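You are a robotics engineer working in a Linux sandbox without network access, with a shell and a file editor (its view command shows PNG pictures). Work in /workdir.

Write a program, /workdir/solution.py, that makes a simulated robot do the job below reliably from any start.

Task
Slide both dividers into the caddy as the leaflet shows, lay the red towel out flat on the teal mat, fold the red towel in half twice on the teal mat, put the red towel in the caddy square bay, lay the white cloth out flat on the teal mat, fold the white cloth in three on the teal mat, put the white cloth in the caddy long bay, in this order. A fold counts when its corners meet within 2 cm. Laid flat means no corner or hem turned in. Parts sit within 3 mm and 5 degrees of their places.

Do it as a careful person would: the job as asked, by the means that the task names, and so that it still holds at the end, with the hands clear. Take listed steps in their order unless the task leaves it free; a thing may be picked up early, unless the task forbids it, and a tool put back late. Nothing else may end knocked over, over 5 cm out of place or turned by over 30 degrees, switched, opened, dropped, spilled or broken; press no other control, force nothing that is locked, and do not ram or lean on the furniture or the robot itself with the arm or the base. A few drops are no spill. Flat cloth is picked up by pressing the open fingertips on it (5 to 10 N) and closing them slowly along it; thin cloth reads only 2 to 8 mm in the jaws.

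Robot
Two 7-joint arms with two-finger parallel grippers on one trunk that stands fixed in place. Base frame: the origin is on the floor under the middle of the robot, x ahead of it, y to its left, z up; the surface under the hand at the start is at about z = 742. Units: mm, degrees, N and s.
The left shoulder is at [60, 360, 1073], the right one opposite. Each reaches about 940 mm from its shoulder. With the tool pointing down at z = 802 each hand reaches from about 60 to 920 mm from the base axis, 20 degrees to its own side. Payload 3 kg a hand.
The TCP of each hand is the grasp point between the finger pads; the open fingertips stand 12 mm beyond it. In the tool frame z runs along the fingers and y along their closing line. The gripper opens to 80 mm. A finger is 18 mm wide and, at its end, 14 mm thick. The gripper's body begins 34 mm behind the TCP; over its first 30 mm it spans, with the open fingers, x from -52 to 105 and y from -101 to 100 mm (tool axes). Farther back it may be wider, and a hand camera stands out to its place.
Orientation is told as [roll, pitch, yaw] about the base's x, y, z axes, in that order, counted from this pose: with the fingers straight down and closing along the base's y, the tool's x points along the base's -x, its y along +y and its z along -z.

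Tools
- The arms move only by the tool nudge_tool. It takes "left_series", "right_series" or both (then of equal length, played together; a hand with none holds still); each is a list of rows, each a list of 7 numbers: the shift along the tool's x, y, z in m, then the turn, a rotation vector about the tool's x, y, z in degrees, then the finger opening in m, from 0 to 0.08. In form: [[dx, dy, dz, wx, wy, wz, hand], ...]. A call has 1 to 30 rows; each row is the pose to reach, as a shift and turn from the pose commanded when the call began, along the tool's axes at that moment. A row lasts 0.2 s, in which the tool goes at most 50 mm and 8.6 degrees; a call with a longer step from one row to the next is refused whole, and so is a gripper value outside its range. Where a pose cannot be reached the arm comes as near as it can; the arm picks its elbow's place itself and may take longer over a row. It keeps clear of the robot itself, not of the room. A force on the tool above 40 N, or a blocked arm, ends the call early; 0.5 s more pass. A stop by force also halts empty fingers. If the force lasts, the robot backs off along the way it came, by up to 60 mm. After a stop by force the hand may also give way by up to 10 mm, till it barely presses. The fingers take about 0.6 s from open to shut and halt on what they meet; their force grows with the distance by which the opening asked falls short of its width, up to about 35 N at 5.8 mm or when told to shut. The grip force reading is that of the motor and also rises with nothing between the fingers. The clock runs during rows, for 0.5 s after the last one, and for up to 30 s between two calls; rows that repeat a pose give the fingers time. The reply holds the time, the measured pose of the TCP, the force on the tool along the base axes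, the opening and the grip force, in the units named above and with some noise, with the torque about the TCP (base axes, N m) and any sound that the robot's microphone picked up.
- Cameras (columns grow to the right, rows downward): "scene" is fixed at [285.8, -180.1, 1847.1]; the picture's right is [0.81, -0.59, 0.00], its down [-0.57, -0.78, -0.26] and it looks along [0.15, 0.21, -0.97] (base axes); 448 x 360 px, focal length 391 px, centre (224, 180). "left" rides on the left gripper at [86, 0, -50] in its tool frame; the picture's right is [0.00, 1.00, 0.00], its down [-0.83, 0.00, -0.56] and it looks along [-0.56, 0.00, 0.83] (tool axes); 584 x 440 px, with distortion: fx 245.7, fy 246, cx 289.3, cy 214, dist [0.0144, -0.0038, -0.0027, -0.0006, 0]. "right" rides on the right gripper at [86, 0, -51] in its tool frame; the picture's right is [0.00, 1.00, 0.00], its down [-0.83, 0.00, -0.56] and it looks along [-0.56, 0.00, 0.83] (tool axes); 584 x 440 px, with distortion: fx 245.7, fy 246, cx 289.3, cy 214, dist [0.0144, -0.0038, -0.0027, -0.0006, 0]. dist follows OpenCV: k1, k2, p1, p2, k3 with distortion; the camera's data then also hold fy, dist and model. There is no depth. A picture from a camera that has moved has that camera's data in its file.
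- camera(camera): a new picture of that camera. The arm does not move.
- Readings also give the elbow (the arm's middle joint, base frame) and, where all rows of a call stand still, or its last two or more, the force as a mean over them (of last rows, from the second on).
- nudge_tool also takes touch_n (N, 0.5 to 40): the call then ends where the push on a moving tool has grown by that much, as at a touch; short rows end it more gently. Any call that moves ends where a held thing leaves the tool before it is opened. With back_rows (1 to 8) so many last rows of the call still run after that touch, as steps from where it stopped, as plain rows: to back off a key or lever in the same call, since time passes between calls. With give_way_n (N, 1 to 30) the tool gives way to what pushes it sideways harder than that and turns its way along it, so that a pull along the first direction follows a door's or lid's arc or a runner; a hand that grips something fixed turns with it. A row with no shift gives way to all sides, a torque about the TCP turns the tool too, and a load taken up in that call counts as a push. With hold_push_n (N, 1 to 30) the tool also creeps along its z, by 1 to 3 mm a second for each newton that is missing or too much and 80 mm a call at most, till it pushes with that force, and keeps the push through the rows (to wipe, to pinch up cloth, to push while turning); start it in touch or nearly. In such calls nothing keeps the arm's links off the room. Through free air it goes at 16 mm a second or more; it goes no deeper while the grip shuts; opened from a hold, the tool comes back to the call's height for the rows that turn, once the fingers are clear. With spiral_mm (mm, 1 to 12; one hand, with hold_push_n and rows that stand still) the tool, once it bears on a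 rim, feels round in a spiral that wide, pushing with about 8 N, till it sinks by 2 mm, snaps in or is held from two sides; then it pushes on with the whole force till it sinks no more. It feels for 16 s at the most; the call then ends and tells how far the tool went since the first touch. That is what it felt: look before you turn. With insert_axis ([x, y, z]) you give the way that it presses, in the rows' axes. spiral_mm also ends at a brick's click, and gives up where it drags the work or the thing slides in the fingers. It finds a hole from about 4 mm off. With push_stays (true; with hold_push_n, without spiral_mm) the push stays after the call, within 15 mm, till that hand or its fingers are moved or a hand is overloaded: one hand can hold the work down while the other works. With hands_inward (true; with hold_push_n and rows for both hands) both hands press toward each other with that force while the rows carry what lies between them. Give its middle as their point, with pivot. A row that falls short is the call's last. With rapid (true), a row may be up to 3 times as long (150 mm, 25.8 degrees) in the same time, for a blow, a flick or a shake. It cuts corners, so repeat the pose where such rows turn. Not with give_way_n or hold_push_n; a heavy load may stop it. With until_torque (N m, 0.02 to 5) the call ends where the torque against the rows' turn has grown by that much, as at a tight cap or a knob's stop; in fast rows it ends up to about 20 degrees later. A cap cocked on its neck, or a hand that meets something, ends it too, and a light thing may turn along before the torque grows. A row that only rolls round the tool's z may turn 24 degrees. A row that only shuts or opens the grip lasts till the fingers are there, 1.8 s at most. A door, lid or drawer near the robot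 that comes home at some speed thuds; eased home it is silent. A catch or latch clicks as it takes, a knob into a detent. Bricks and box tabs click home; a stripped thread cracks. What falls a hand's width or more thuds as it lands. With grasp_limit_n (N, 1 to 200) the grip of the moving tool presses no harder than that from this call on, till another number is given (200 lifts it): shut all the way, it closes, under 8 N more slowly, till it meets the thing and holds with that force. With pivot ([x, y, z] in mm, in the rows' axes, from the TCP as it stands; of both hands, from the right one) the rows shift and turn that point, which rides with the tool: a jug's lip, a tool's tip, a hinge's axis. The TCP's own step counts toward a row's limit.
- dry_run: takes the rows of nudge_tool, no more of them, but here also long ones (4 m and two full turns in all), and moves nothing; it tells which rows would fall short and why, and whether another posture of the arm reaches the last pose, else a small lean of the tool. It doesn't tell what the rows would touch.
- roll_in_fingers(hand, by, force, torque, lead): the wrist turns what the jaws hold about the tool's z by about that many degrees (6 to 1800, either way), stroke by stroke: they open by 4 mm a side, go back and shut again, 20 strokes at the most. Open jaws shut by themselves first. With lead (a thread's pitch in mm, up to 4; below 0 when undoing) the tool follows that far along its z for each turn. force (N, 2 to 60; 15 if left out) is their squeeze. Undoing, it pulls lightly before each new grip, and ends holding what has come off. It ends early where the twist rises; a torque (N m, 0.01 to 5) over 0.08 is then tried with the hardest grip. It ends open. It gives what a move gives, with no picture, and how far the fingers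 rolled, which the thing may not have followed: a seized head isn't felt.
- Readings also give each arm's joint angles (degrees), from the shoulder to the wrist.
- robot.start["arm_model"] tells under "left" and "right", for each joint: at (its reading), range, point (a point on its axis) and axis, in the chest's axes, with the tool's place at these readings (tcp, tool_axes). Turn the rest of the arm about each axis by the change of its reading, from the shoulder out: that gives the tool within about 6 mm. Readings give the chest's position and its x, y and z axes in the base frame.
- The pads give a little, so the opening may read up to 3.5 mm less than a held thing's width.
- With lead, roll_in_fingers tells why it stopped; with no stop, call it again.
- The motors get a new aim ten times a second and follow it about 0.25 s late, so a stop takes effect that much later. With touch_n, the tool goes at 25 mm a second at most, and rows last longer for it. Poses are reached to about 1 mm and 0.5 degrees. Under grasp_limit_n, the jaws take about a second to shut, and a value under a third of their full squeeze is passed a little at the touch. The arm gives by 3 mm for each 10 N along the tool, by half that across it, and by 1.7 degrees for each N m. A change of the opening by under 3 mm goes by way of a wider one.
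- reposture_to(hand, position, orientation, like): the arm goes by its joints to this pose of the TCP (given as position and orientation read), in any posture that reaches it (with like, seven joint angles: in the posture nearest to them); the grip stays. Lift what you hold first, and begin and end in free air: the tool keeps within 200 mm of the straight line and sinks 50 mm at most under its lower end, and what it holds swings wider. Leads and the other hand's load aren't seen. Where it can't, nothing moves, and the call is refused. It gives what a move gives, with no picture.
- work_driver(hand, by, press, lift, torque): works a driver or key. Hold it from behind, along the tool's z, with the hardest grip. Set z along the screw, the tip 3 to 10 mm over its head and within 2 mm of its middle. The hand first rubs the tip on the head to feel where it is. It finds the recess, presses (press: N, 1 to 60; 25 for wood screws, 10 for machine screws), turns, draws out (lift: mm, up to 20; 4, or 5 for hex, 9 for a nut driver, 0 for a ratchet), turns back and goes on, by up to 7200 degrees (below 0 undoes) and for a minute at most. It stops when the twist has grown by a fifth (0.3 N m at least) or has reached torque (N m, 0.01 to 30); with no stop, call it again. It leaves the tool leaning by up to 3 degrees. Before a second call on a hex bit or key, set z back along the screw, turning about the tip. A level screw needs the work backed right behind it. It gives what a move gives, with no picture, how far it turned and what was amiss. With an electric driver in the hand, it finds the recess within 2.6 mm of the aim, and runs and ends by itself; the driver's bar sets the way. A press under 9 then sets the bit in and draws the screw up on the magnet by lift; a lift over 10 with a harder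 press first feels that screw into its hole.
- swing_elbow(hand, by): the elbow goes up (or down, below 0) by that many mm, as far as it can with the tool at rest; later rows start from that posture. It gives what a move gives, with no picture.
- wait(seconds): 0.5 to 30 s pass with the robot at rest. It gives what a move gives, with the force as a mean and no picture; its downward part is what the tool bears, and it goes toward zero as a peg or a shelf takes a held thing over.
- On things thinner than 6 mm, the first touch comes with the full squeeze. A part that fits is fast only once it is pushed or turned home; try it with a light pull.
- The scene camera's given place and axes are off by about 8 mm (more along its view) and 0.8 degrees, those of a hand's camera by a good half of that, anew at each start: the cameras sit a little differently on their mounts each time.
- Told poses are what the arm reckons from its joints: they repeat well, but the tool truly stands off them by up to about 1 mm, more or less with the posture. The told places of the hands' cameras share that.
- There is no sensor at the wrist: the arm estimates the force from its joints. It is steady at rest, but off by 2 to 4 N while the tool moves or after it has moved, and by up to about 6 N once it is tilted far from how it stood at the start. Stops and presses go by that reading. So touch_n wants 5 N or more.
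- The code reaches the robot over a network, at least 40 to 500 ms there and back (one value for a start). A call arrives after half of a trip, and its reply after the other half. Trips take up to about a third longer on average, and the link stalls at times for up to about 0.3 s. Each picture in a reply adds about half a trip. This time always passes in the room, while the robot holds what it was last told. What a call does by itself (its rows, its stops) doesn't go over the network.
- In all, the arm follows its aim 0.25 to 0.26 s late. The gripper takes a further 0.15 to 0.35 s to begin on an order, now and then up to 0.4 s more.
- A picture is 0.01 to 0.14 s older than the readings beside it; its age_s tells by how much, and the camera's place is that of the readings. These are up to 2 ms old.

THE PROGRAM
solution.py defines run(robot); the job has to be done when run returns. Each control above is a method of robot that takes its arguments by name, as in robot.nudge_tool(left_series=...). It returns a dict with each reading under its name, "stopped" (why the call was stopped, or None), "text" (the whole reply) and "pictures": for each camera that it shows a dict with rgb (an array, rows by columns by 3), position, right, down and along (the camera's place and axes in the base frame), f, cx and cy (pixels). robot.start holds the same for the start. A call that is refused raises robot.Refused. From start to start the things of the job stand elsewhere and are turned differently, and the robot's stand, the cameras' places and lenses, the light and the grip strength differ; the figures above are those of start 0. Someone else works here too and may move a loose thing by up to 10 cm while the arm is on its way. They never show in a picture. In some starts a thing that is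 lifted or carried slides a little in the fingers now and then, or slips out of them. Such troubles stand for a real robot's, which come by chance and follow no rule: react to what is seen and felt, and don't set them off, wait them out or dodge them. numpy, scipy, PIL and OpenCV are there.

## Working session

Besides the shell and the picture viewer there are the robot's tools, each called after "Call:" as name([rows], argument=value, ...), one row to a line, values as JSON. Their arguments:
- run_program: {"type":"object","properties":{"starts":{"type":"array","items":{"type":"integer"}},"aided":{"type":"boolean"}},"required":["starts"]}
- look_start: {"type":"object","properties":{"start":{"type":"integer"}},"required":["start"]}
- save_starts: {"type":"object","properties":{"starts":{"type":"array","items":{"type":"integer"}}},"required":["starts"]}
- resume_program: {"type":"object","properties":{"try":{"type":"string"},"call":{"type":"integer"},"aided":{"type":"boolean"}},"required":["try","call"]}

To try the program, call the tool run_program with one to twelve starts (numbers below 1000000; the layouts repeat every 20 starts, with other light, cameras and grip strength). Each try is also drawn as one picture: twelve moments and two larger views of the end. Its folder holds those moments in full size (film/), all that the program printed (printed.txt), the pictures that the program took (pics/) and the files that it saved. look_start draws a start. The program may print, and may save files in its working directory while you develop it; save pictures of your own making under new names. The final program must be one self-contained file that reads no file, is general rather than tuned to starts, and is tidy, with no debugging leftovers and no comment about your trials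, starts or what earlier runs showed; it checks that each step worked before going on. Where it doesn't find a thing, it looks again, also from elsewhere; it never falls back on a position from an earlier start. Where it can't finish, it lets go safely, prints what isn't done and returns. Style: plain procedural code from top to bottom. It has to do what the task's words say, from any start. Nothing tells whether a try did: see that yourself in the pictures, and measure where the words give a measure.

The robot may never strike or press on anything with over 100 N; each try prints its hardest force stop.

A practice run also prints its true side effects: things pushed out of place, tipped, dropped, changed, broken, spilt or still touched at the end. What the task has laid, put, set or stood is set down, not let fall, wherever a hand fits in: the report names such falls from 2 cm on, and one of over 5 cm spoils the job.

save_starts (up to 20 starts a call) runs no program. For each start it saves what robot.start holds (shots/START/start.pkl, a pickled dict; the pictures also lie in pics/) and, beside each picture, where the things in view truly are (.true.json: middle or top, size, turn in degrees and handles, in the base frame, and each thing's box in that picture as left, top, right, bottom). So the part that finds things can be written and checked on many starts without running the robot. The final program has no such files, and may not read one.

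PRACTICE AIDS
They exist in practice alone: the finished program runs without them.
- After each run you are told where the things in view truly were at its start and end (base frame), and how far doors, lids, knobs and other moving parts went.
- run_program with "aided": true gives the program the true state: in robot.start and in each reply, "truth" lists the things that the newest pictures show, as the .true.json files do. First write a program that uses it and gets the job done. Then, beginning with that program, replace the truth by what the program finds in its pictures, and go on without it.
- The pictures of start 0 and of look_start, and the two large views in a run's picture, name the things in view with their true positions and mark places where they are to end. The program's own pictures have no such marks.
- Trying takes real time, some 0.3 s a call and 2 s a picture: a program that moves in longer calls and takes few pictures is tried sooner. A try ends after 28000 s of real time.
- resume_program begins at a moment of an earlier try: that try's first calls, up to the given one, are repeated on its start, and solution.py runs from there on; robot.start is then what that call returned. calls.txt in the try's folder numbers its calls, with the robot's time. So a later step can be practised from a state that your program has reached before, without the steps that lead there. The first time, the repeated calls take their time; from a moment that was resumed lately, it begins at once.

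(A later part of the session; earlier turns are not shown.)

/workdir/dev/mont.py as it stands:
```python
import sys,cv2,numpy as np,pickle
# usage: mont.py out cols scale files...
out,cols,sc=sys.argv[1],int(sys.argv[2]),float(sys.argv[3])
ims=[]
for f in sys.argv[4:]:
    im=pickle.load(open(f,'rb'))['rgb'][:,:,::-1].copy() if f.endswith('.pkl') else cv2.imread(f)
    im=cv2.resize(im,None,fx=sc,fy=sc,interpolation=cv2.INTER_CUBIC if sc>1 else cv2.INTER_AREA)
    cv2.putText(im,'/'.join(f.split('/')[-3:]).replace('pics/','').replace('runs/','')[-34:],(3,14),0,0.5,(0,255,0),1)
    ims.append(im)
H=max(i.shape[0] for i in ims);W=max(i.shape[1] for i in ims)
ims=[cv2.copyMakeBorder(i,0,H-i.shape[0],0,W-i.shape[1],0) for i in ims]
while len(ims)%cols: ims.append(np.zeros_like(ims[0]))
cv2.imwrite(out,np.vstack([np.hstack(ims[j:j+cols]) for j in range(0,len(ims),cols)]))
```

Call:
run_program(starts=[11,1,2,3], aided=true)

```text
start 11: the program ran to its end; ended at 53 s after 29 calls; force stops 0; side effects: none; picture: runs/004_start11/film.png
truly, at the start (base frame, mm): long divider middle [510.0, 476.0, 769.0], turned -90.0 degrees; short divider middle [510.0, 417.0, 769.0], turned -90.0 degrees; red towel middle [449.0, 310.0, 756.0], its own corners [[382.0, 377.0, 753.0], [386.0, 243.0, 742.0], [508.0, 230.0, 749.0], [533.0, 359.0, 741.0]], 31% lying open; teal mat top [525.0, 40.0, 742.0], turned -90.0 degrees; caddy square bay top [458.0, -232.0, 744.0], turned -90.0 degrees; white cloth middle [624.0, 300.0, 755.0], its own corners [[575.0, 381.0, 741.0], [577.0, 242.0, 741.0], [705.0, 212.0, 741.0], [681.0, 391.0, 741.0]], 36% lying open; caddy long bay top [510.0, -382.0, 744.0], turned -90.0 degrees; caddy middle [510.0, -295.0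, 760.0], turned -90.0 degrees
truly, at the end (base frame, mm): long divider middle [510.0, -315.0, 769.0], turned -90.0 degrees; short divider middle [555.0, -232.0, 769.0], turned 180.0 degrees; red towel middle [449.0, 310.0, 756.0], its own corners [[382.0, 377.0, 753.0], [386.0, 243.0, 742.0], [508.0, 230.0, 749.0], [533.0, 359.0, 741.0]], 31% lying open; teal mat top [525.0, 40.0, 742.0], turned -90.0 degrees; caddy square bay top [458.0, -232.0, 744.0], turned -90.0 degrees; white cloth middle [624.0, 300.0, 755.0], its own corners [[575.0, 381.0, 741.0], [577.0, 242.0, 741.0], [705.0, 212.0, 741.0], [681.0, 391.0, 741.0]], 36% lying open; caddy long bay top [510.0, -382.0, 744.0], turned -90.0 degrees; caddy middle [510.0, -295.0, 760.0], turned -90.0 degrees
a [('long ', [510.0, 476.0, 769.0], -90.0, 0), ('short', [510.0, 417.0, 769.0], -90.0, 0), ('caddy', [510.0, -295.0, 760.0], -90.0, 0)]
b [('long ', [510.0, 476.0, 769.0], -90.0, 0), ('short', [510.0, 417.0, 769.0], -90.0, 0), ('caddy', [510.0, -295.0, 760.0], -90.0, 0)]
grip t=9.3 l: [450.1, 472.5, 787.6] [0.0, 0.0, 0.1] F[0.8, 0.4, 1.4] w3.6 g33.2 r: [479.5, -300.0, 950.1] [-0.1, 34.2, 0.0] F[2.3, -0.6, 0.2] w79.9 g0.1
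lift t=13.8 l: [450.0, 472.3, 859.6] [0.0, 0.0, 0.0] F[1.5, 1.3, -0.7] w3.6 g33.0 r: [480.3, -560.3, 899.8] [0.0, -0.1, 90.1] F[0.4, 0.2, -0.3] w79.9 g0.0
over t=18.2 l: [450.4, -318.6, 860.6] [0.0, 0.0, 0.1] F[0.0, 1.5, 0.6] w3.6 g33.1 r: [480.0, -559.9, 900.1] [-0.1, 0.1, 90.0] F[0.0, 0.2, 0.2] w79.9 g0.1
[53.0, 60.1, 12.7, 56.6, -12.3, 64.4, 64.9]
c [('long ', [511.0, -315.0, 841.0], -90.0, 0), ('short', [510.0, 417.0, 769.0], -90.0, 0), ('caddy', [510.0, -295.0, 760.0], -90.0, 0)]
d [('long ', [510.0, -315.0, 811.0], -90.0, 0), ('short', [510.0, 417.0, 769.0], -90.0, 0), ('caddy', [510.0, -295.0, 760.0], -90.0, 0)]
in t=23.5 l: [449.9, -319.0, 788.7] [0.0, 0.1, 0.0] F[-0.7, 0.1, 2.1] w3.6 g33.5 r: [480.0, -559.8, 900.2] [0.0, 0.1, 90.0] F[0.6, 0.2, 0.1] w79.9 g0.1
e [('long ', [510.0, -315.0, 769.0], -90.0, 0), ('short', [510.0, 417.0, 769.0], -90.0, 0), ('caddy', [510.0, -295.0, 760.0], -90.0, 0)]
grip t=35.7 l: [510.0, 417.1, 787.5] [0.0, 0.0, 0.0] F[0.1, 0.1, 1.2] w3.6 g33.3 r: [480.0, -559.8, 900.1] [0.0, 0.1, 90.0] F[1.1, -0.2, 0.6] w79.9 g0.0
lift t=37.5 l: [509.6, 417.1, 859.4] [0.0, 0.1, 0.0] F[0.3, 0.2, -0.6] w3.6 g33.4 r: [480.1, -559.8, 900.1] [0.0, 0.1, 90.0] F[0.9, 0.3, 0.4] w79.9 g0.2
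over t=41.3 l: [555.7, -231.8, 860.1] [0.1, 0.0, -90.2] F[-0.4, 0.0, 0.1] w3.6 g33.3 r: [480.0, -559.8, 900.2] [0.0, 0.1, 90.0] F[0.0, -0.3, 0.5] w79.9 g0.1
[38.5, 57.7, 19.1, 62.6, -18.4, 62.3, -32.5]
f [('long ', [510.0, -315.0, 769.0], -90.0, 0), ('short', [555.0, -232.0, 812.0], 180.0, 0), ('caddy', [510.0, -295.0, 760.0], -90.0, 0)]
in t=46.0 l: [555.2, -232.2, 788.5] [0.1, 0.0, -90.1] F[-0.1, 0.1, 4.0] w3.6 g33.1 r: [479.9, -560.0, 900.2] [0.0, 0.1, 90.0] F[0.6, -0.1, 0.1] w79.9 g0.1
g [('long ', [510.0, -315.0, 769.0], -90.0, 0), ('short', [555.0, -232.0, 769.0], 180.0, 0), ('caddy', [510.0, -295.0, 760.0], -90.0, 0)]
75.0907895565033

start 1: the program ran to its end; ended at 56 s after 29 calls; force stops 1, the hardest at 56 N; side effects: none; picture: runs/004_start1/film.png
truly, at the start (base frame, mm): long divider middle [510.0, 476.0, 769.0], turned -90.0 degrees; short divider middle [510.0, 417.0, 769.0], turned -90.0 degrees; red towel middle [449.0, 310.0, 756.0], its own corners [[382.0, 377.0, 753.0], [386.0, 243.0, 742.0], [508.0, 230.0, 749.0], [533.0, 359.0, 741.0]], 31% lying open; teal mat top [525.0, 40.0, 742.0], turned -90.0 degrees; caddy square bay top [458.0, -232.0, 744.0], turned -90.0 degrees; white cloth middle [624.0, 300.0, 755.0], its own corners [[575.0, 381.0, 741.0], [577.0, 242.0, 741.0], [705.0, 212.0, 741.0], [681.0, 391.0, 741.0]], 36% lying open; caddy long bay top [510.0, -382.0, 744.0], turned -90.0 degrees; caddy middle [510.0, -295.0, 760.0], turned -90.0 degrees; leaflet middle [869.0, -161.0, 873.0], turned -82.0 degrees; stock carton middle [915.0, 500.0, 795.0], turned -94.0 degrees
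truly, at the end (base frame, mm): long divider middle [505.0, 477.0, 769.0], turned -90.0 degrees; red towel middle [449.0, 310.0, 756.0], its own corners [[382.0, 377.0, 753.0], [386.0, 243.0, 742.0], [508.0, 230.0, 749.0], [533.0, 359.0, 741.0]], 31% lying open; teal mat top [525.0, 40.0, 742.0], turned -90.0 degrees; caddy square bay top [458.0, -232.0, 744.0], turned -90.0 degrees; white cloth middle [624.0, 300.0, 755.0], its own corners [[575.0, 381.0, 741.0], [577.0, 242.0, 741.0], [705.0, 212.0, 741.0], [681.0, 391.0, 741.0]], 36% lying open; caddy long bay top [510.0, -382.0, 744.0], turned -90.0 degrees; caddy middle [510.0, -295.0, 760.0], turned -90.0 degrees
 ('caddy', [510.0, -295.0, 760.0], -90.0, 0)]
b [('long ', [510.0, 476.0, 769.0], -90.0, 0), ('short', [510.0, 417.0, 769.0], -90.0, 0), ('caddy', [510.0, -295.0, 760.0], -90.0, 0)]
grip t=9.1 l: [450.1, 472.5, 787.7] [0.0, 0.0, 0.0] F[-1.1, -0.8, -2.4] w3.5 g35.7 r: [479.8, -299.6, 950.3] [0.0, 33.9, 0.0] F[-0.2, -3.8, 0.3] w80.0 g0.1
STOP stopped in row 16 (left hand): the held thing left the tool; the commanded pose is now the measured one
lift t=13.1 l: [450.5, 471.8, 844.7] [0.0, 0.0, -0.1] F[-1.2, -1.9, 0.3] w0.0 g27.8 r: [480.0, -503.6, 910.9] [5.1, 6.6, 71.4] F[0.8, -4.2, 1.0] w80.0 g0.1
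over t=17.6 l: [450.7, -300.1, 859.0] [0.2, 0.1, -0.1] F[-1.0, 1.9, -1.3] w0.0 g27.2 r: [479.8, -502.7, 910.8] [5.1, 6.6, 71.5] F[0.8, -3.4, 0.0] w80.0 g0.1
[50.8, 55.9, 13.6, 64.8, -12.9, 61.0, 64.9]
c [('long ', [505.0, 477.0, 769.0], -90.0, 0), ('short', [510.0, 417.0, 769.0], -90.0, 0), ('caddy', [510.0, -295.0, 760.0], -90.0, 0)]
d [('long ', [505.0, 477.0, 769.0], -90.0, 0), ('short', [510.0, 417.0, 769.0], -90.0, 0), ('caddy', [510.0, -295.0, 760.0], -90.0, 0)]
in t=23.5 l: [450.8, -300.5, 785.8] [0.1, 0.0, -0.1] F[0.6, -1.0, 1.0] w0.0 g26.8 r: [479.9, -502.4, 910.9] [5.1, 6.6, 71.5] F[1.2, -4.1, -0.4] w80.0 g0.1
e [('long ', [505.0, 477.0, 769.0], -90.0, 0), ('short', [510.0, 417.0, 769.0], -90.0, 0), ('caddy', [510.0, -295.0, 760.0], -90.0, 0)]
STOP stopped in row 4 (left hand): the force on the tool passed its limit at 56 N (the readings are from after the stop); the commanded pose is now the measured one
grip t=36.4 l: [516.1, 437.0, 805.1] [-0.5, -0.8, -0.2] F[-1.0, 0.4, -1.9] w0.0 g27.2 r: [479.9, -502.4, 910.9] [5.1, 6.6, 71.5] F[-0.3, -3.1, -1.5] w80.0 g0.1
lift t=38.1 l: [509.3, 416.6, 857.9] [-0.5, -0.8, -0.2] F[0.3, 1.0, -2.3] w0.0 g27.3 r: [480.1, -502.3, 910.8] [5.1, 6.6, 71.5] F[0.5, -2.2, -0.5] w80.0 g0.1
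over t=42.4 l: [555.2, -232.5, 855.4] [0.0, 0.3, -90.0] F[-0.5, 0.0, -1.5] w0.0 g27.4 r: [479.8, -502.2, 911.0] [5.1, 6.6, 71.4] F[1.6, -4.4, -0.4] w80.0 g0.2
[37.2, 59.0, 21.7, 61.8, -21.1, 63.0, -31.3]
f [('long ', [505.0, 477.0, 769.0], -90.0, 0), ('short', [514.0, 417.0, 769.0], -90.0, 0), ('caddy', [510.0, -295.0, 760.0], -90.0, 0)]
in t=47.6 l: [554.8, -232.3, 782.4] [0.0, 0.3, -90.0] F[0.1, -0.3, -0.9] w0.0 g27.3 r: [479.8, -502.3, 911.0] [5.1, 6.6, 71.5] F[1.3, -4.0, -0.1] w80.0 g0.0
g [('long ', [505.0, 477.0, 769.0], -90.0, 0), ('short', [514.0, 417.0, 769.0], -90.0, 0), ('caddy', [510.0, -295.0, 760.0], -90.0, 0)]
63.2943389415741

start 2: the program ran to its end; ended at 49 s after 29 calls; force stops 0; side effects: none; picture: runs/004_start2/film.png
truly, at the start (base frame, mm): long divider middle [510.0, 476.0, 769.0], turned -90.0 degrees; short divider middle [510.0, 417.0, 769.0], turned -90.0 degrees; red towel middle [449.0, 310.0, 756.0], its own corners [[382.0, 377.0, 753.0], [386.0, 243.0, 742.0], [508.0, 230.0, 749.0], [533.0, 359.0, 741.0]], 31% lying open; teal mat top [525.0, 40.0, 742.0], turned -90.0 degrees; caddy square bay top [458.0, -232.0, 744.0], turned -90.0 degrees; white cloth middle [624.0, 300.0, 755.0], its own corners [[575.0, 381.0, 741.0], [577.0, 242.0, 741.0], [705.0, 212.0, 741.0], [681.0, 391.0, 741.0]], 36% lying open; caddy long bay top [510.0, -382.0, 744.0], turned -90.0 degrees; caddy middle [510.0, -295.0, 760.0], turned -90.0 degrees
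truly, at the end (base frame, mm): long divider middle [510.0, -316.0, 769.0], turned -90.0 degrees; short divider middle [555.0, -233.0, 769.0], turned -180.0 degrees; red towel middle [449.0, 310.0, 756.0], its own corners [[382.0, 377.0, 753.0], [386.0, 243.0, 742.0], [508.0, 230.0, 749.0], [533.0, 359.0, 741.0]], 31% lying open; teal mat top [525.0, 40.0, 742.0], turned -90.0 degrees; caddy square bay top [458.0, -232.0, 744.0], turned -90.0 degrees; white cloth middle [624.0, 300.0, 755.0], its own corners [[575.0, 381.0, 741.0], [577.0, 242.0, 741.0], [705.0, 212.0, 741.0], [681.0, 391.0, 741.0]], 36% lying open; caddy long bay top [510.0, -382.0, 744.0], turned -90.0 degrees; caddy middle [510.0, -295.0, 760.0], turned -90.0 degrees
a [('long ', [510.0, 476.0, 769.0], -90.0, 0), ('short', [510.0, 417.0, 769.0], -90.0, 0), ('caddy', [510.0, -295.0, 760.0], -90.0, 0)]
b [('long ', [510.0, 476.0, 769.0], -90.0, 0), ('short', [510.0, 417.0, 769.0], -90.0, 0), ('caddy', [510.0, -295.0, 760.0], -90.0, 0)]
grip t=8.5 l: [450.0, 472.4, 788.7] [0.0, -0.1, 0.0] F[-1.9, 0.0, -0.8] w3.6 g23.6 r: [479.8, -300.3, 949.5] [0.1, 34.0, 0.0] F[0.0, 1.0, -0.3] w79.9 g0.2
lift t=12.8 l: [449.3, 472.2, 860.0] [0.0, -0.1, 0.0] F[0.1, -0.3, -2.6] w3.6 g23.7 r: [479.5, -560.1, 900.0] [-0.1, -0.1, 90.3] F[1.1, 1.1, -0.5] w79.9 g0.1
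over t=17.1 l: [449.9, -319.5, 860.7] [0.0, -0.1, 0.0] F[-0.5, -1.5, -2.1] w3.6 g24.3 r: [479.5, -559.9, 900.1] [-0.1, 0.0, 90.1] F[1.2, 1.1, -0.5] w79.9 g0.1
[52.8, 60.3, 13.3, 56.4, -12.9, 64.5, 65.1]
c [('long ', [510.0, -316.0, 841.0], -90.0, 1), ('short', [510.0, 417.0, 769.0], -90.0, 0), ('caddy', [510.0, -295.0, 760.0], -90.0, 0)]
d [('long ', [510.0, -315.0, 810.0], -90.0, 1), ('short', [510.0, 417.0, 769.0], -90.0, 0), ('caddy', [510.0, -295.0, 760.0], -90.0, 0)]
in t=21.5 l: [450.0, -319.7, 789.1] [-0.1, -0.1, 0.0] F[-0.5, 1.1, 3.7] w3.6 g23.6 r: [479.6, -559.8, 900.1] [-0.1, 0.0, 90.1] F[0.8, -0.4, -0.4] w79.9 g0.1
e [('long ', [510.0, -316.0, 769.0], -90.0, 1), ('short', [510.0, 417.0, 769.0], -90.0, 0), ('caddy', [510.0, -295.0, 760.0], -90.0, 0)]
grip t=32.9 l: [509.4, 416.6, 788.0] [0.0, -0.1, 0.0] F[-0.6, -1.0, 0.8] w3.6 g24.1 r: [479.6, -559.8, 900.1] [0.0, 0.0, 90.1] F[-0.4, 0.7, -0.2] w79.9 g0.1
lift t=34.5 l: [509.6, 416.8, 859.3] [0.0, 0.0, -0.1] F[-1.2, -0.4, -1.6] w3.6 g23.5 r: [479.7, -559.7, 900.0] [0.0, 0.0, 90.1] F[0.6, 0.1, 0.0] w79.9 g0.0
over t=38.2 l: [555.2, -232.4, 860.1] [0.0, -0.1, -90.0] F[0.1, -0.5, -2.0] w3.6 g23.9 r: [479.7, -559.7, 900.0] [-0.1, 0.0, 90.1] F[-0.7, 1.2, -1.9] w79.9 g0.1
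[38.3, 57.9, 19.5, 62.5, -18.5, 62.4, -32.2]
f [('long ', [510.0, -315.0, 769.0], -90.0, 0), ('short', [555.0, -233.0, 811.0], -180.0, 0), ('caddy', [510.0, -295.0, 760.0], -90.0, 0)]
in t=42.3 l: [555.1, -232.5, 788.1] [0.0, -0.1, -90.0] F[1.0, 0.7, 3.2] w3.6 g23.5 r: [479.5, -559.9, 900.0] [0.0, 0.0, 90.1] F[-0.2, 1.1, -2.2] w79.9 g0.1
g [('long ', [510.0, -316.0, 769.0], -90.0, 0), ('short', [555.0, -233.0, 769.0], -180.0, 0), ('caddy', [510.0, -295.0, 760.0], -90.0, 0)]
75.74752116203308

start 3: the program ran to its end; ended at 45 s after 29 calls; force stops 0; side effects: none; picture: runs/004_start3/film.png
truly, at the start (base frame, mm): long divider middle [510.0, 476.0, 769.0], turned -90.0 degrees; short divider middle [510.0, 417.0, 769.0], turned -90.0 degrees; red towel middle [449.0, 309.0, 756.0], its own corners [[382.0, 377.0, 753.0], [386.0, 242.0, 742.0], [508.0, 230.0, 749.0], [533.0, 359.0, 741.0]], 31% lying open; teal mat top [525.0, 40.0, 742.0], turned -90.0 degrees; caddy square bay top [457.0, -232.0, 744.0], turned -90.0 degrees; white cloth middle [624.0, 300.0, 755.0], its own corners [[575.0, 381.0, 741.0], [577.0, 242.0, 741.0], [705.0, 211.0, 741.0], [681.0, 391.0, 741.0]], 36% lying open; caddy long bay top [510.0, -382.0, 744.0], turned -90.0 degrees; caddy middle [510.0, -295.0, 760.0], turned -90.0 degrees; leaflet middle [865.0, 2.0, 873.0], turned -102.0 degrees; stock carton middle [915.0, 500.0, 795.0], turned -94.0 degrees
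truly, at the end (base frame, mm): long divider middle [510.0, -318.0, 786.0], turned -90.0 degrees; short divider middle [557.0, -233.0, 798.0], turned -179.0 degrees; red towel middle [449.0, 309.0, 756.0], its own corners [[382.0, 377.0, 753.0], [386.0, 242.0, 742.0], [508.0, 230.0, 749.0], [533.0, 359.0, 741.0]], 31% lying open; teal mat top [525.0, 40.0, 742.0], turned -90.0 degrees; caddy square bay top [458.0, -232.0, 744.0], turned -90.0 degrees; white cloth middle [624.0, 300.0, 755.0], its own corners [[575.0, 381.0, 741.0], [577.0, 242.0, 741.0], [705.0, 211.0, 741.0], [681.0, 391.0, 741.0]], 36% lying open; caddy long bay top [511.0, -382.0, 744.0], turned -90.0 degrees; caddy middle [511.0, -295.0, 760.0], turned -90.0 degrees
0, 769.0], -90.0, 0), ('short', [510.0, 417.0, 769.0], -90.0, 0), ('caddy', [510.0, -295.0, 760.0], -90.0, 0)]
grip t=7.6 l: [450.2, 472.6, 787.9] [0.0, 0.0, -0.1] F[-0.7, -0.6, -0.5] w3.8 g27.2 r: [479.8, -300.3, 950.0] [0.0, 34.1, 0.1] F[1.8, 1.4, -0.5] w79.9 g0.0
lift t=11.8 l: [449.8, 473.0, 859.4] [0.0, 0.0, -0.1] F[0.0, -1.3, -1.5] w3.8 g26.9 r: [479.4, -560.3, 900.3] [-0.2, 0.1, 90.1] F[1.7, 1.3, 1.4] w79.9 g0.0
over t=16.1 l: [451.1, -319.0, 860.6] [0.0, -0.1, 0.0] F[-0.9, -1.4, -0.1] w3.8 g27.3 r: [479.5, -560.1, 900.3] [-0.2, 0.2, 89.9] F[0.9, -0.3, 1.5] w79.9 g0.1
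[51.4, 60.7, 15.7, 56.1, -15.3, 64.9, 65.8]
c [('long ', [512.0, -315.0, 842.0], -90.0, 0), ('short', [510.0, 417.0, 769.0], -90.0, 0), ('caddy', [510.0, -295.0, 760.0], -90.0, 0)]
d [('long ', [512.0, -314.0, 811.0], -90.0, 0), ('short', [510.0, 417.0, 769.0], -90.0, 0), ('caddy', [510.0, -295.0, 760.0], -90.0, 0)]
STOP stopped in row 9 (left hand): the force on the tool changed by as much as was asked; the commanded pose now lies on the row's line, as far along as the tool got
in t=19.9 l: [448.1, -319.6, 797.8] [0.2, -0.6, 0.1] F[-3.2, 0.5, 1.2] w3.8 g27.0 r: [479.5, -560.4, 900.1] [-0.2, 0.2, 89.9] F[1.6, -0.4, 0.8] w79.9 g0.1
e [('long ', [511.0, -315.0, 787.0], -90.0, 7), ('short', [510.0, 417.0, 769.0], -90.0, 0), ('caddy', [511.0, -295.0, 760.0], -90.0, 0)]
grip t=30.5 l: [513.2, 417.1, 784.6] [-0.1, -0.1, -0.1] F[-0.1, -3.0, -2.3] w3.6 g27.0 r: [479.5, -560.3, 900.1] [-0.2, 0.2, 89.9] F[0.6, 0.7, 0.8] w79.9 g0.0
lift t=32.1 l: [513.4, 417.9, 856.8] [0.0, -0.1, 0.0] F[-1.3, -0.3, -0.3] w3.6 g27.3 r: [479.5, -560.3, 900.1] [-0.2, 0.2, 89.9] F[0.4, 0.9, 0.0] w79.9 g0.1
over t=35.8 l: [557.7, -231.4, 857.9] [-0.7, -0.4, -90.0] F[-0.5, -1.7, -2.2] w3.6 g26.9 r: [479.3, -560.8, 900.1] [-0.2, 0.2, 89.9] F[0.3, 0.4, 0.0] w79.9 g0.2
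[36.9, 58.7, 21.4, 61.9, -19.7, 62.9, -32.2]
f [('long ', [510.0, -316.0, 786.0], -90.0, 7), ('short', [559.0, -231.0, 815.0], 180.0, 8), ('caddy', [511.0, -295.0, 760.0], -90.0, 0)]
STOP stopped in row 6 (left hand): the force on the tool changed by as much as was asked; the commanded pose now lies on the row's line, as far along as the tool got
in t=39.0 l: [557.4, -231.1, 812.5] [-0.8, -1.0, -89.6] F[-0.7, -2.1, 0.2] w3.6 g27.3 r: [479.3, -560.4, 900.3] [-0.2, 0.2, 89.9] F[0.2, 0.4, 0.2] w79.9 g0.0
g [('long ', [510.0, -318.0, 786.0], -90.0, 7), ('short', [557.0, -233.0, 798.0], -179.0, 21), ('caddy', [511.0, -295.0, 760.0], -90.0, 0)]
68.22122764587402
```

```bash
cd /workdir; R=runs/004_start11; python3 dev/mont.py v/m.png 3 1.1 $R/c[1-9].pkl; python3 - <<'EOF'
import pickle,cv2,numpy as np
o=[]
for r in ('11','2','3'):
  row=[]
  for n in ('c1','c3'):
    p=pickle.load(open(f'runs/004_start{r}/{n}.pkl','rb'))
    X=np.array([658,-319,778.]) if n=='c1' else np.array([555,-147,778.])
    d=X-p['position']; u=p['cx']+p['f']*d@p['right']/(d@p['along']); v=p['cy']+p['f']*d@p['down']/(d@p['along'])
    print(u,v,d@p['along']/p['f'])
    im=p['rgb'][int(v)-35:int(v)+35,int(u)-35:int(u)+35,::-1]
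    row.append(cv2.resize(np.clip(im*2.0,0,255).astype(np.uint8),None,fx=7,fy=7,interpolation=cv2.INTER_CUBIC))
  o.append(np.vstack(row))
cv2.imwrite('v/m2.png',np.hstack(o))
EOF
```

```text
291.4954080324927 235.6705711863404 0.5201948717948717
289.6648381438864 211.81480125734583 0.5221767602767601
289.8421996174685 234.71892977287962 0.5161936507936506
288.2933680974876 208.90866853493895 0.517259584859585
292.1571872966007 237.49891681750864 0.5185694342694342
291.548875437715 211.96178942681956 0.5176943019943022
```

View /workdir/v/m.png

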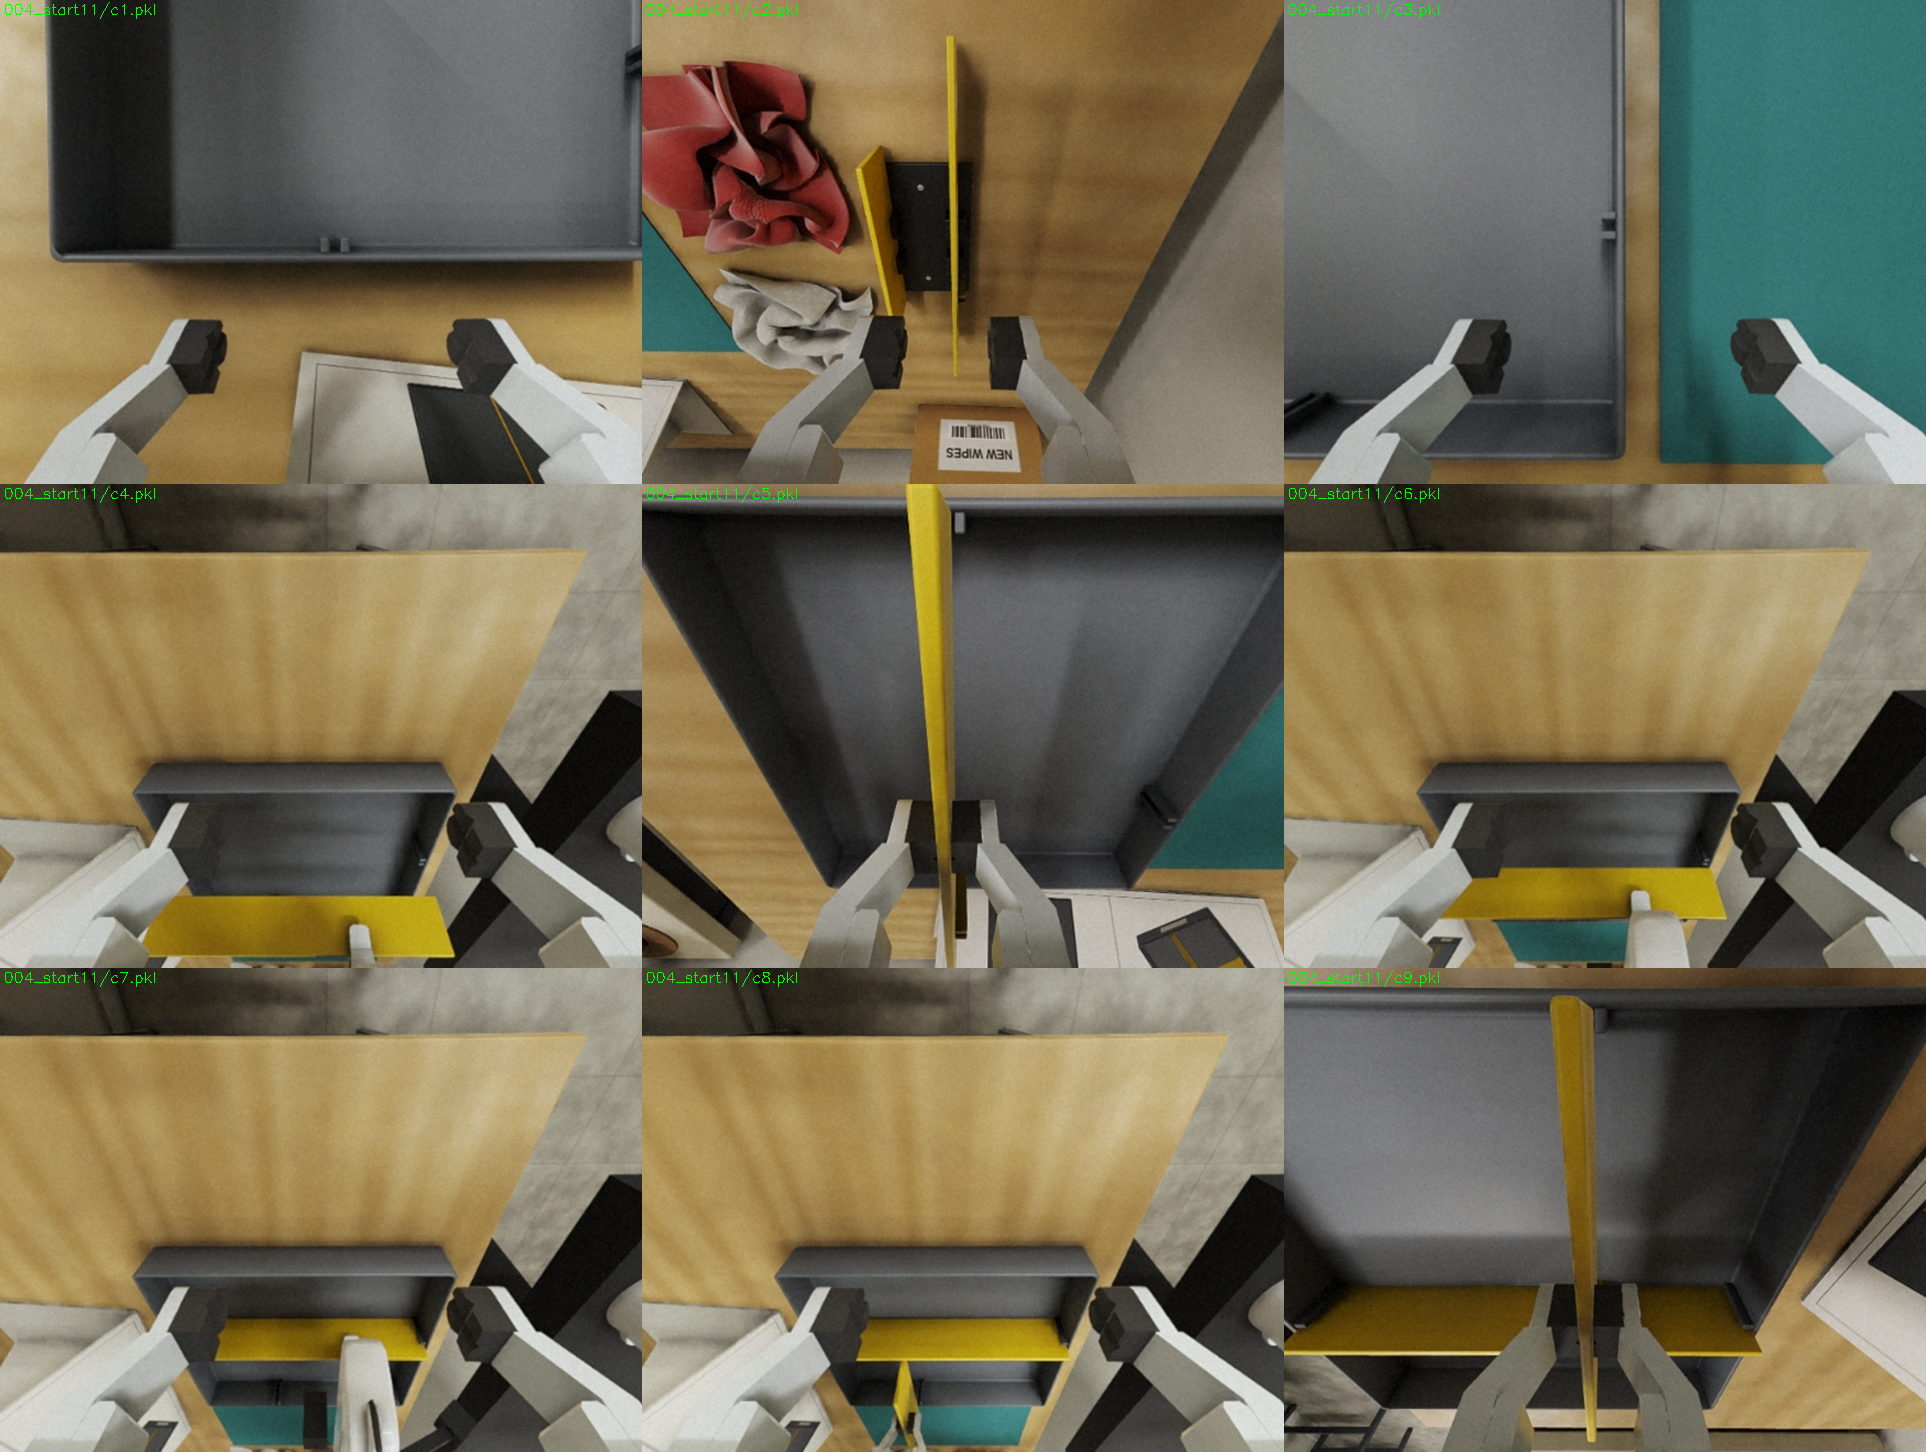

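View /workdir/v/m2.png

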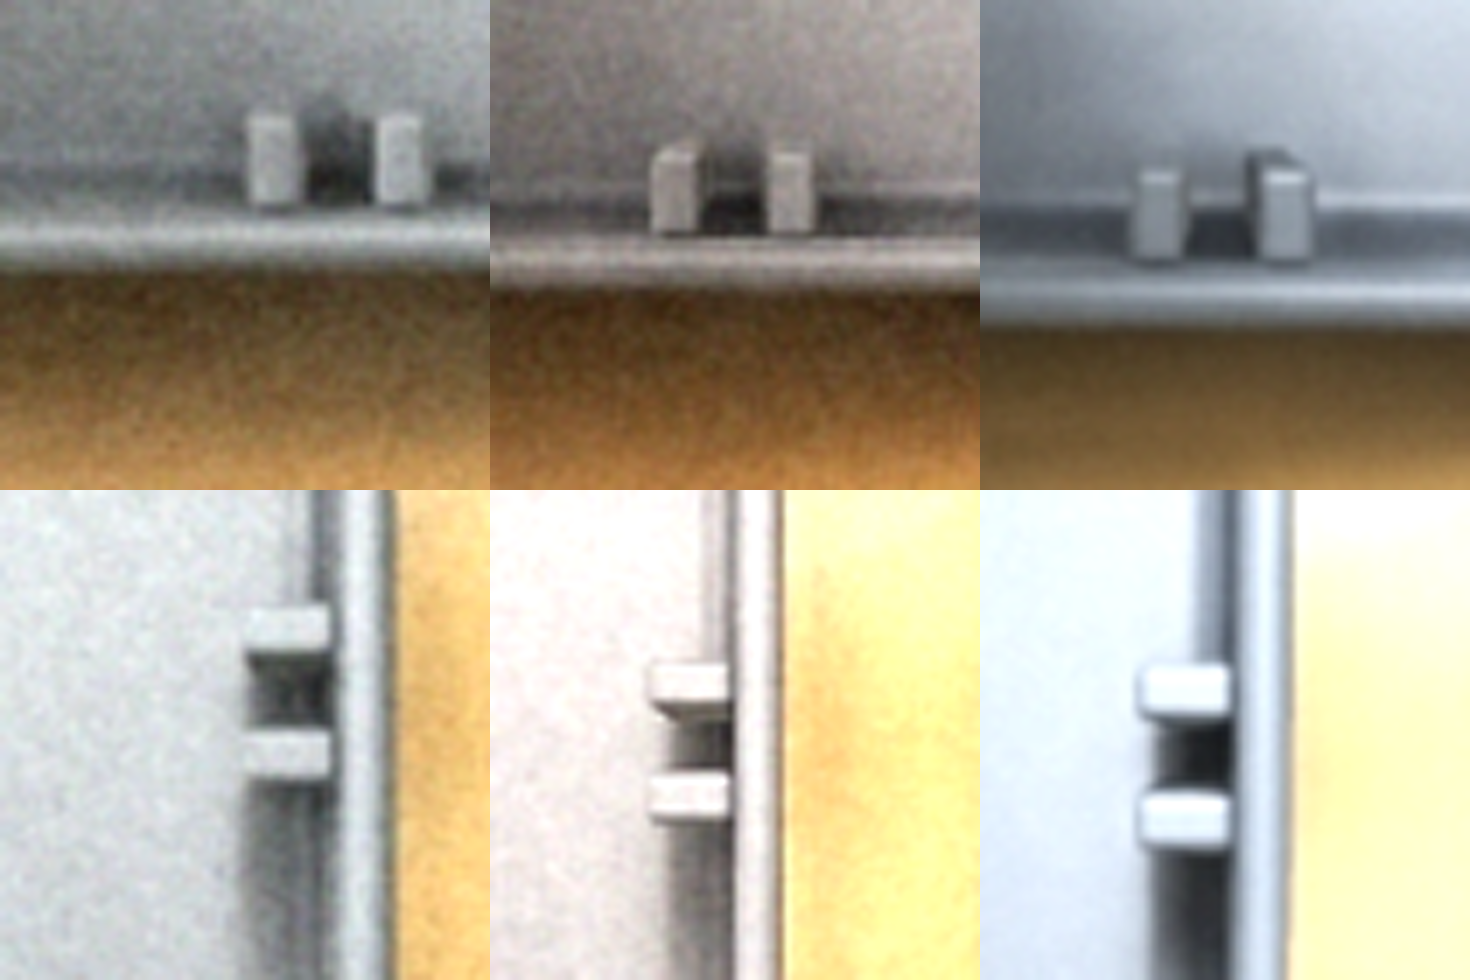

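```bash
cd /workdir/dev
cat > p00_head.py <<'EOF'
"""Fit the dividers into the caddy, then flatten, fold and stow the towel and the cloth.

Lengths are in mm, angles in degrees, and everything is in the robot's base frame.
"""
import itertools
import math

import cv2
import numpy as np
from scipy import ndimage
from scipy.optimize import least_squares
from scipy.spatial.transform import Rotation

HANDS = ("left", "right")
SIDE = {"left": 1.0, "right": -1.0}
SHOULDER = {"left": np.array([60.0, 360.0]), "right": np.array([60.0, -360.0])}
REACH = 795.0                      # level reach from a shoulder with the tool pointing down
TIP = 12.0                         # the fingertips stand this far beyond the TCP
CAMERA_AT = np.array([86.0, 0.0, -50.0])
UP = np.array([0.0, 0.0, 1.0])

STATE = {}


class Trouble(Exception):
    """A step did not come out as it should."""
EOF
cat > p10_motion.py <<'EOF'


# ---------------------------------------------------------------- moving the hands

def turned(yaw=0.0, pitch=0.0, roll=0.0):
    """Tool axes for these angles, counted from the pose with the fingers straight down."""
    return Rotation.from_euler("xyz", [roll, pitch, yaw], degrees=True).as_matrix() @ np.diag([-1.0, 1.0, -1.0])


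def unit(vector):
    return np.asarray(vector, float) / max(np.linalg.norm(vector), 1e-9)


def heading(vector):
    return math.degrees(math.atan2(vector[1], vector[0]))


def towards(angle):
    return np.array([math.cos(math.radians(angle)), math.sin(math.radians(angle))])


def across(vector):
    """The level vector turned a quarter turn to the left."""
    return np.array([-vector[1], vector[0]])


def wrapped(angle, middle=0.0, period=360.0):
    return (angle - middle + period / 2) % period - period / 2 + middle


def at(xy, z):
    return np.array([xy[0], xy[1], z], float)


def position(hand):
    return np.array(STATE["reading"][hand + "_position"], float)


def axes(hand):
    roll, pitch, yaw = STATE["reading"][hand + "_orientation"]
    return turned(yaw, pitch, roll)


def force(hand):
    return np.array(STATE["reading"][hand + "_wrist_force"], float)


def opening(hand):
    return STATE["reading"][hand + "_grip_width"]


def play(paths, **options):
    """Run each hand through its list of (position, axes, opening); returns why it stopped, or None."""
    count = max(len(path) for path in paths.values())
    for first in range(0, count, 30):
        series = {}
        for hand, path in paths.items():
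            origin, frame = position(hand), axes(hand)
            part = (list(path) + [path[-1]] * (count - len(path)))[first:first + 30]
            series[hand + "_series"] = [
                [float(v) for v in (*(frame.T @ (place - origin) / 1000),
                                    *Rotation.from_matrix(frame.T @ pose).as_rotvec(degrees=True), grip / 1000)]
                for place, pose, grip in part]
            STATE["grip"][hand] = part[-1][2]
        STATE["reading"] = STATE["robot"].nudge_tool(**series, **options)
        if STATE["reading"]["stopped"]:
            return STATE["reading"]["stopped"]
    return None


def yaw_and_lean(hand, pose):
    """Split tool axes into a turn about the vertical, within the wrist's range, and the lean that remains."""
    x, y, z, w = Rotation.from_matrix(pose @ turned().T).as_quat()
    yaw = wrapped(2 * math.degrees(math.atan2(z, w)), -55 * SIDE[hand])
    return yaw, Rotation.from_matrix(turned(yaw).T @ pose).as_rotvec(degrees=True)


def move(goals, step=42.0, rest=0, **options):
    """Take the hands through their waypoints together, with a soft start and end.

    goals maps a hand to a waypoint (position, axes, opening) or to a list of them; None keeps a value.
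    """
    tracks = {}
    for hand, points in goals.items():
        place, pose, grip = position(hand), axes(hand), STATE["grip"][hand]
        track = [np.hstack([place, *yaw_and_lean(hand, pose), grip])]
        for point in points if isinstance(points, list) else [points]:
            point = tuple(point) + (None,) * (3 - len(point))
            place, pose, grip = (old if new is None else new for old, new in zip((place, pose, grip), point))
            track.append(np.hstack([place, *yaw_and_lean(hand, pose), grip]))
        tracks[hand] = np.array(track)
    legs = np.max([np.maximum(np.linalg.norm(np.diff(t[:, :3], axis=0), axis=1) / step,
                              np.hypot(np.diff(t[:, 3]), np.linalg.norm(np.diff(t[:, 4:7], axis=0), axis=1)) / 7.2)
                   for t in tracks.values()], axis=0) + 1e-3
    marks = np.concatenate([[0.0], np.cumsum(legs)])
    strides = np.ones(math.ceil(marks[-1]) + 1)
    strides[[0, -1]] = 0.5
    moments = np.concatenate([np.cumsum(strides) / strides.sum() * marks[-1], [marks[-1]] * rest])
    paths = {}
    for hand, track in tracks.items():
        rows = np.column_stack([np.interp(moments, marks, track[:, k]) for k in range(7)])
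        grips = track[np.clip(np.searchsorted(marks, moments), 1, len(marks) - 1), 7]
        paths[hand] = [(row[:3], turned(row[3]) @ Rotation.from_rotvec(row[4:], degrees=True).as_matrix(), grip)
                       for row, grip in zip(rows, grips)]
    return play(paths, **options)


def set_grip(grips, rows=1):
    """Open or shut the fingers with the hands at rest."""
    return play({hand: [(position(hand), axes(hand), grip)] * rows for hand, grip in grips.items()})


def camera_pose(spot, yaw=0.0, pitch=20.0, roll=0.0):
    """The waypoint that brings a hand's camera to the spot."""
    pose = turned(yaw, pitch, roll)
    return np.asarray(spot, float) - pose @ CAMERA_AT, pose
EOF
cat > dbg.py <<'EOF'


# ---- debugging helpers (not part of the final program)
import pickle, time, json
_T0 = time.time()
_STARTS = %s
def variant(robot):
    p = np.array(robot.start["left_position"] + robot.start["right_position"])
    return int(np.argmin([np.linalg.norm(p - q) for q in _STARTS]))
def log(*a):
    with open("log.txt", "a") as f:
        print("[%%.0f|%%.0f]" %% (STATE["reading"]["time"], time.time() - _T0), *[np.round(x, 1).tolist() if isinstance(x, (np.ndarray, float, np.floating)) else x for x in a], file=f)
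def show(tag="", hands=HANDS):
    r = STATE["reading"]
    log(tag, *[f"{h[0]}: {r[h+'_position']} {r[h+'_orientation']} F{r[h+'_wrist_force']} w{r[h+'_grip_width']} g{r[h+'_grasp_force']}" for h in hands], r["stopped"] or "")
def tfind(name, r=None):
    for t in (r or STATE["reading"]).get("truth") or []:
        if t["name"] == name: return t
def tshow(name, tag=""):
    t = tfind(name)
    if t and "own_corners" in t: log(tag, name, [[int(v) for v in c] for c in t["own_corners"]], "open", t["lies_open"], "top", t["top_z"])
    elif t: log(tag, name, t.get("centre"), t.get("yaw"), t.get("tilt"))
    return t
def shot(cam, name):
    r = STATE["robot"].camera(camera=cam)
    q = dict(r["pictures"][cam]); q["truth"] = r.get("truth"); q["cam"] = cam
    q["read"] = {k: v for k, v in STATE["reading"].items() if k not in ("pictures", "truth", "arm_model")}
    pickle.dump(q, open(name + ".pkl", "wb"))
    if r.get("truth"): STATE["reading"]["truth"] = r["truth"]
    return q
def dbegin(robot):
    STATE.update(robot=robot, reading=robot.start, grip={h: (0.0 if robot.start[h + "_grasp_force"] > 10 else robot.start[h + "_grip_width"]) for h in HANDS})
EOF
python3 - <<'EOF'
import pickle
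L=[]
for i in range(20):
    s=pickle.load(open(f'../shots/{i}/start.pkl','rb')); L.append(s['left_position']+s['right_position'])
t=open('dbg.py').read()%repr(L); open('dbg.py','w').write(t)
EOF
cat > e4.py <<'EOF'
def run(robot):
    dbegin(robot)
    move({'left':camera_pose([520,330,1180]),'right':camera_pose([520,-280,1180])}); show()
    shot('left','s_left'); shot('right','s_right')
    views=[((525,40,1090),0,20,0),((525,40,1090),75,20,0),((525,40,1090),-75,20,0),((385,40,960),0,-3,0),((560,40,1000),0,36,0)]
    for h,o in (('right','left'),('left','right')):
        move({o:(at((400,480*SIDE[o]),1050),turned())})
        for i,(c,y,p,r) in enumerate(views):
            move({h:camera_pose(c,y,p,r)},rest=1); show(f'{h}{i}',[h]); shot(h,f'k_{h}{i}')
        if h=='right':
            move({h:camera_pose([510,-295,1080])},rest=1); shot(h,'caddy_r')
    move({'left':camera_pose([449,310,960])},rest=1); shot('left','red')
    move({'left':camera_pose([624,300,960])},rest=1); shot('left','white')
    move({'left':camera_pose([510,445,1070])},rest=1); shot('left','rack0')
    move({'left':camera_pose([510,540,950],-90,15)},rest=1); shot('left','rack1')
    move({'left':camera_pose([510,350,950],90,15)},rest=1); shot('left','rack2'); show()
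    move({'left':(at((450,-319),900),turned()),'right':(at((400,-620),1050),turned())},rest=1); show(); shot('left','caddy_l')
EOF
cat p00_head.py p10_motion.py dbg.py e4.py > ../solution.py
```

```text
(no output)
```

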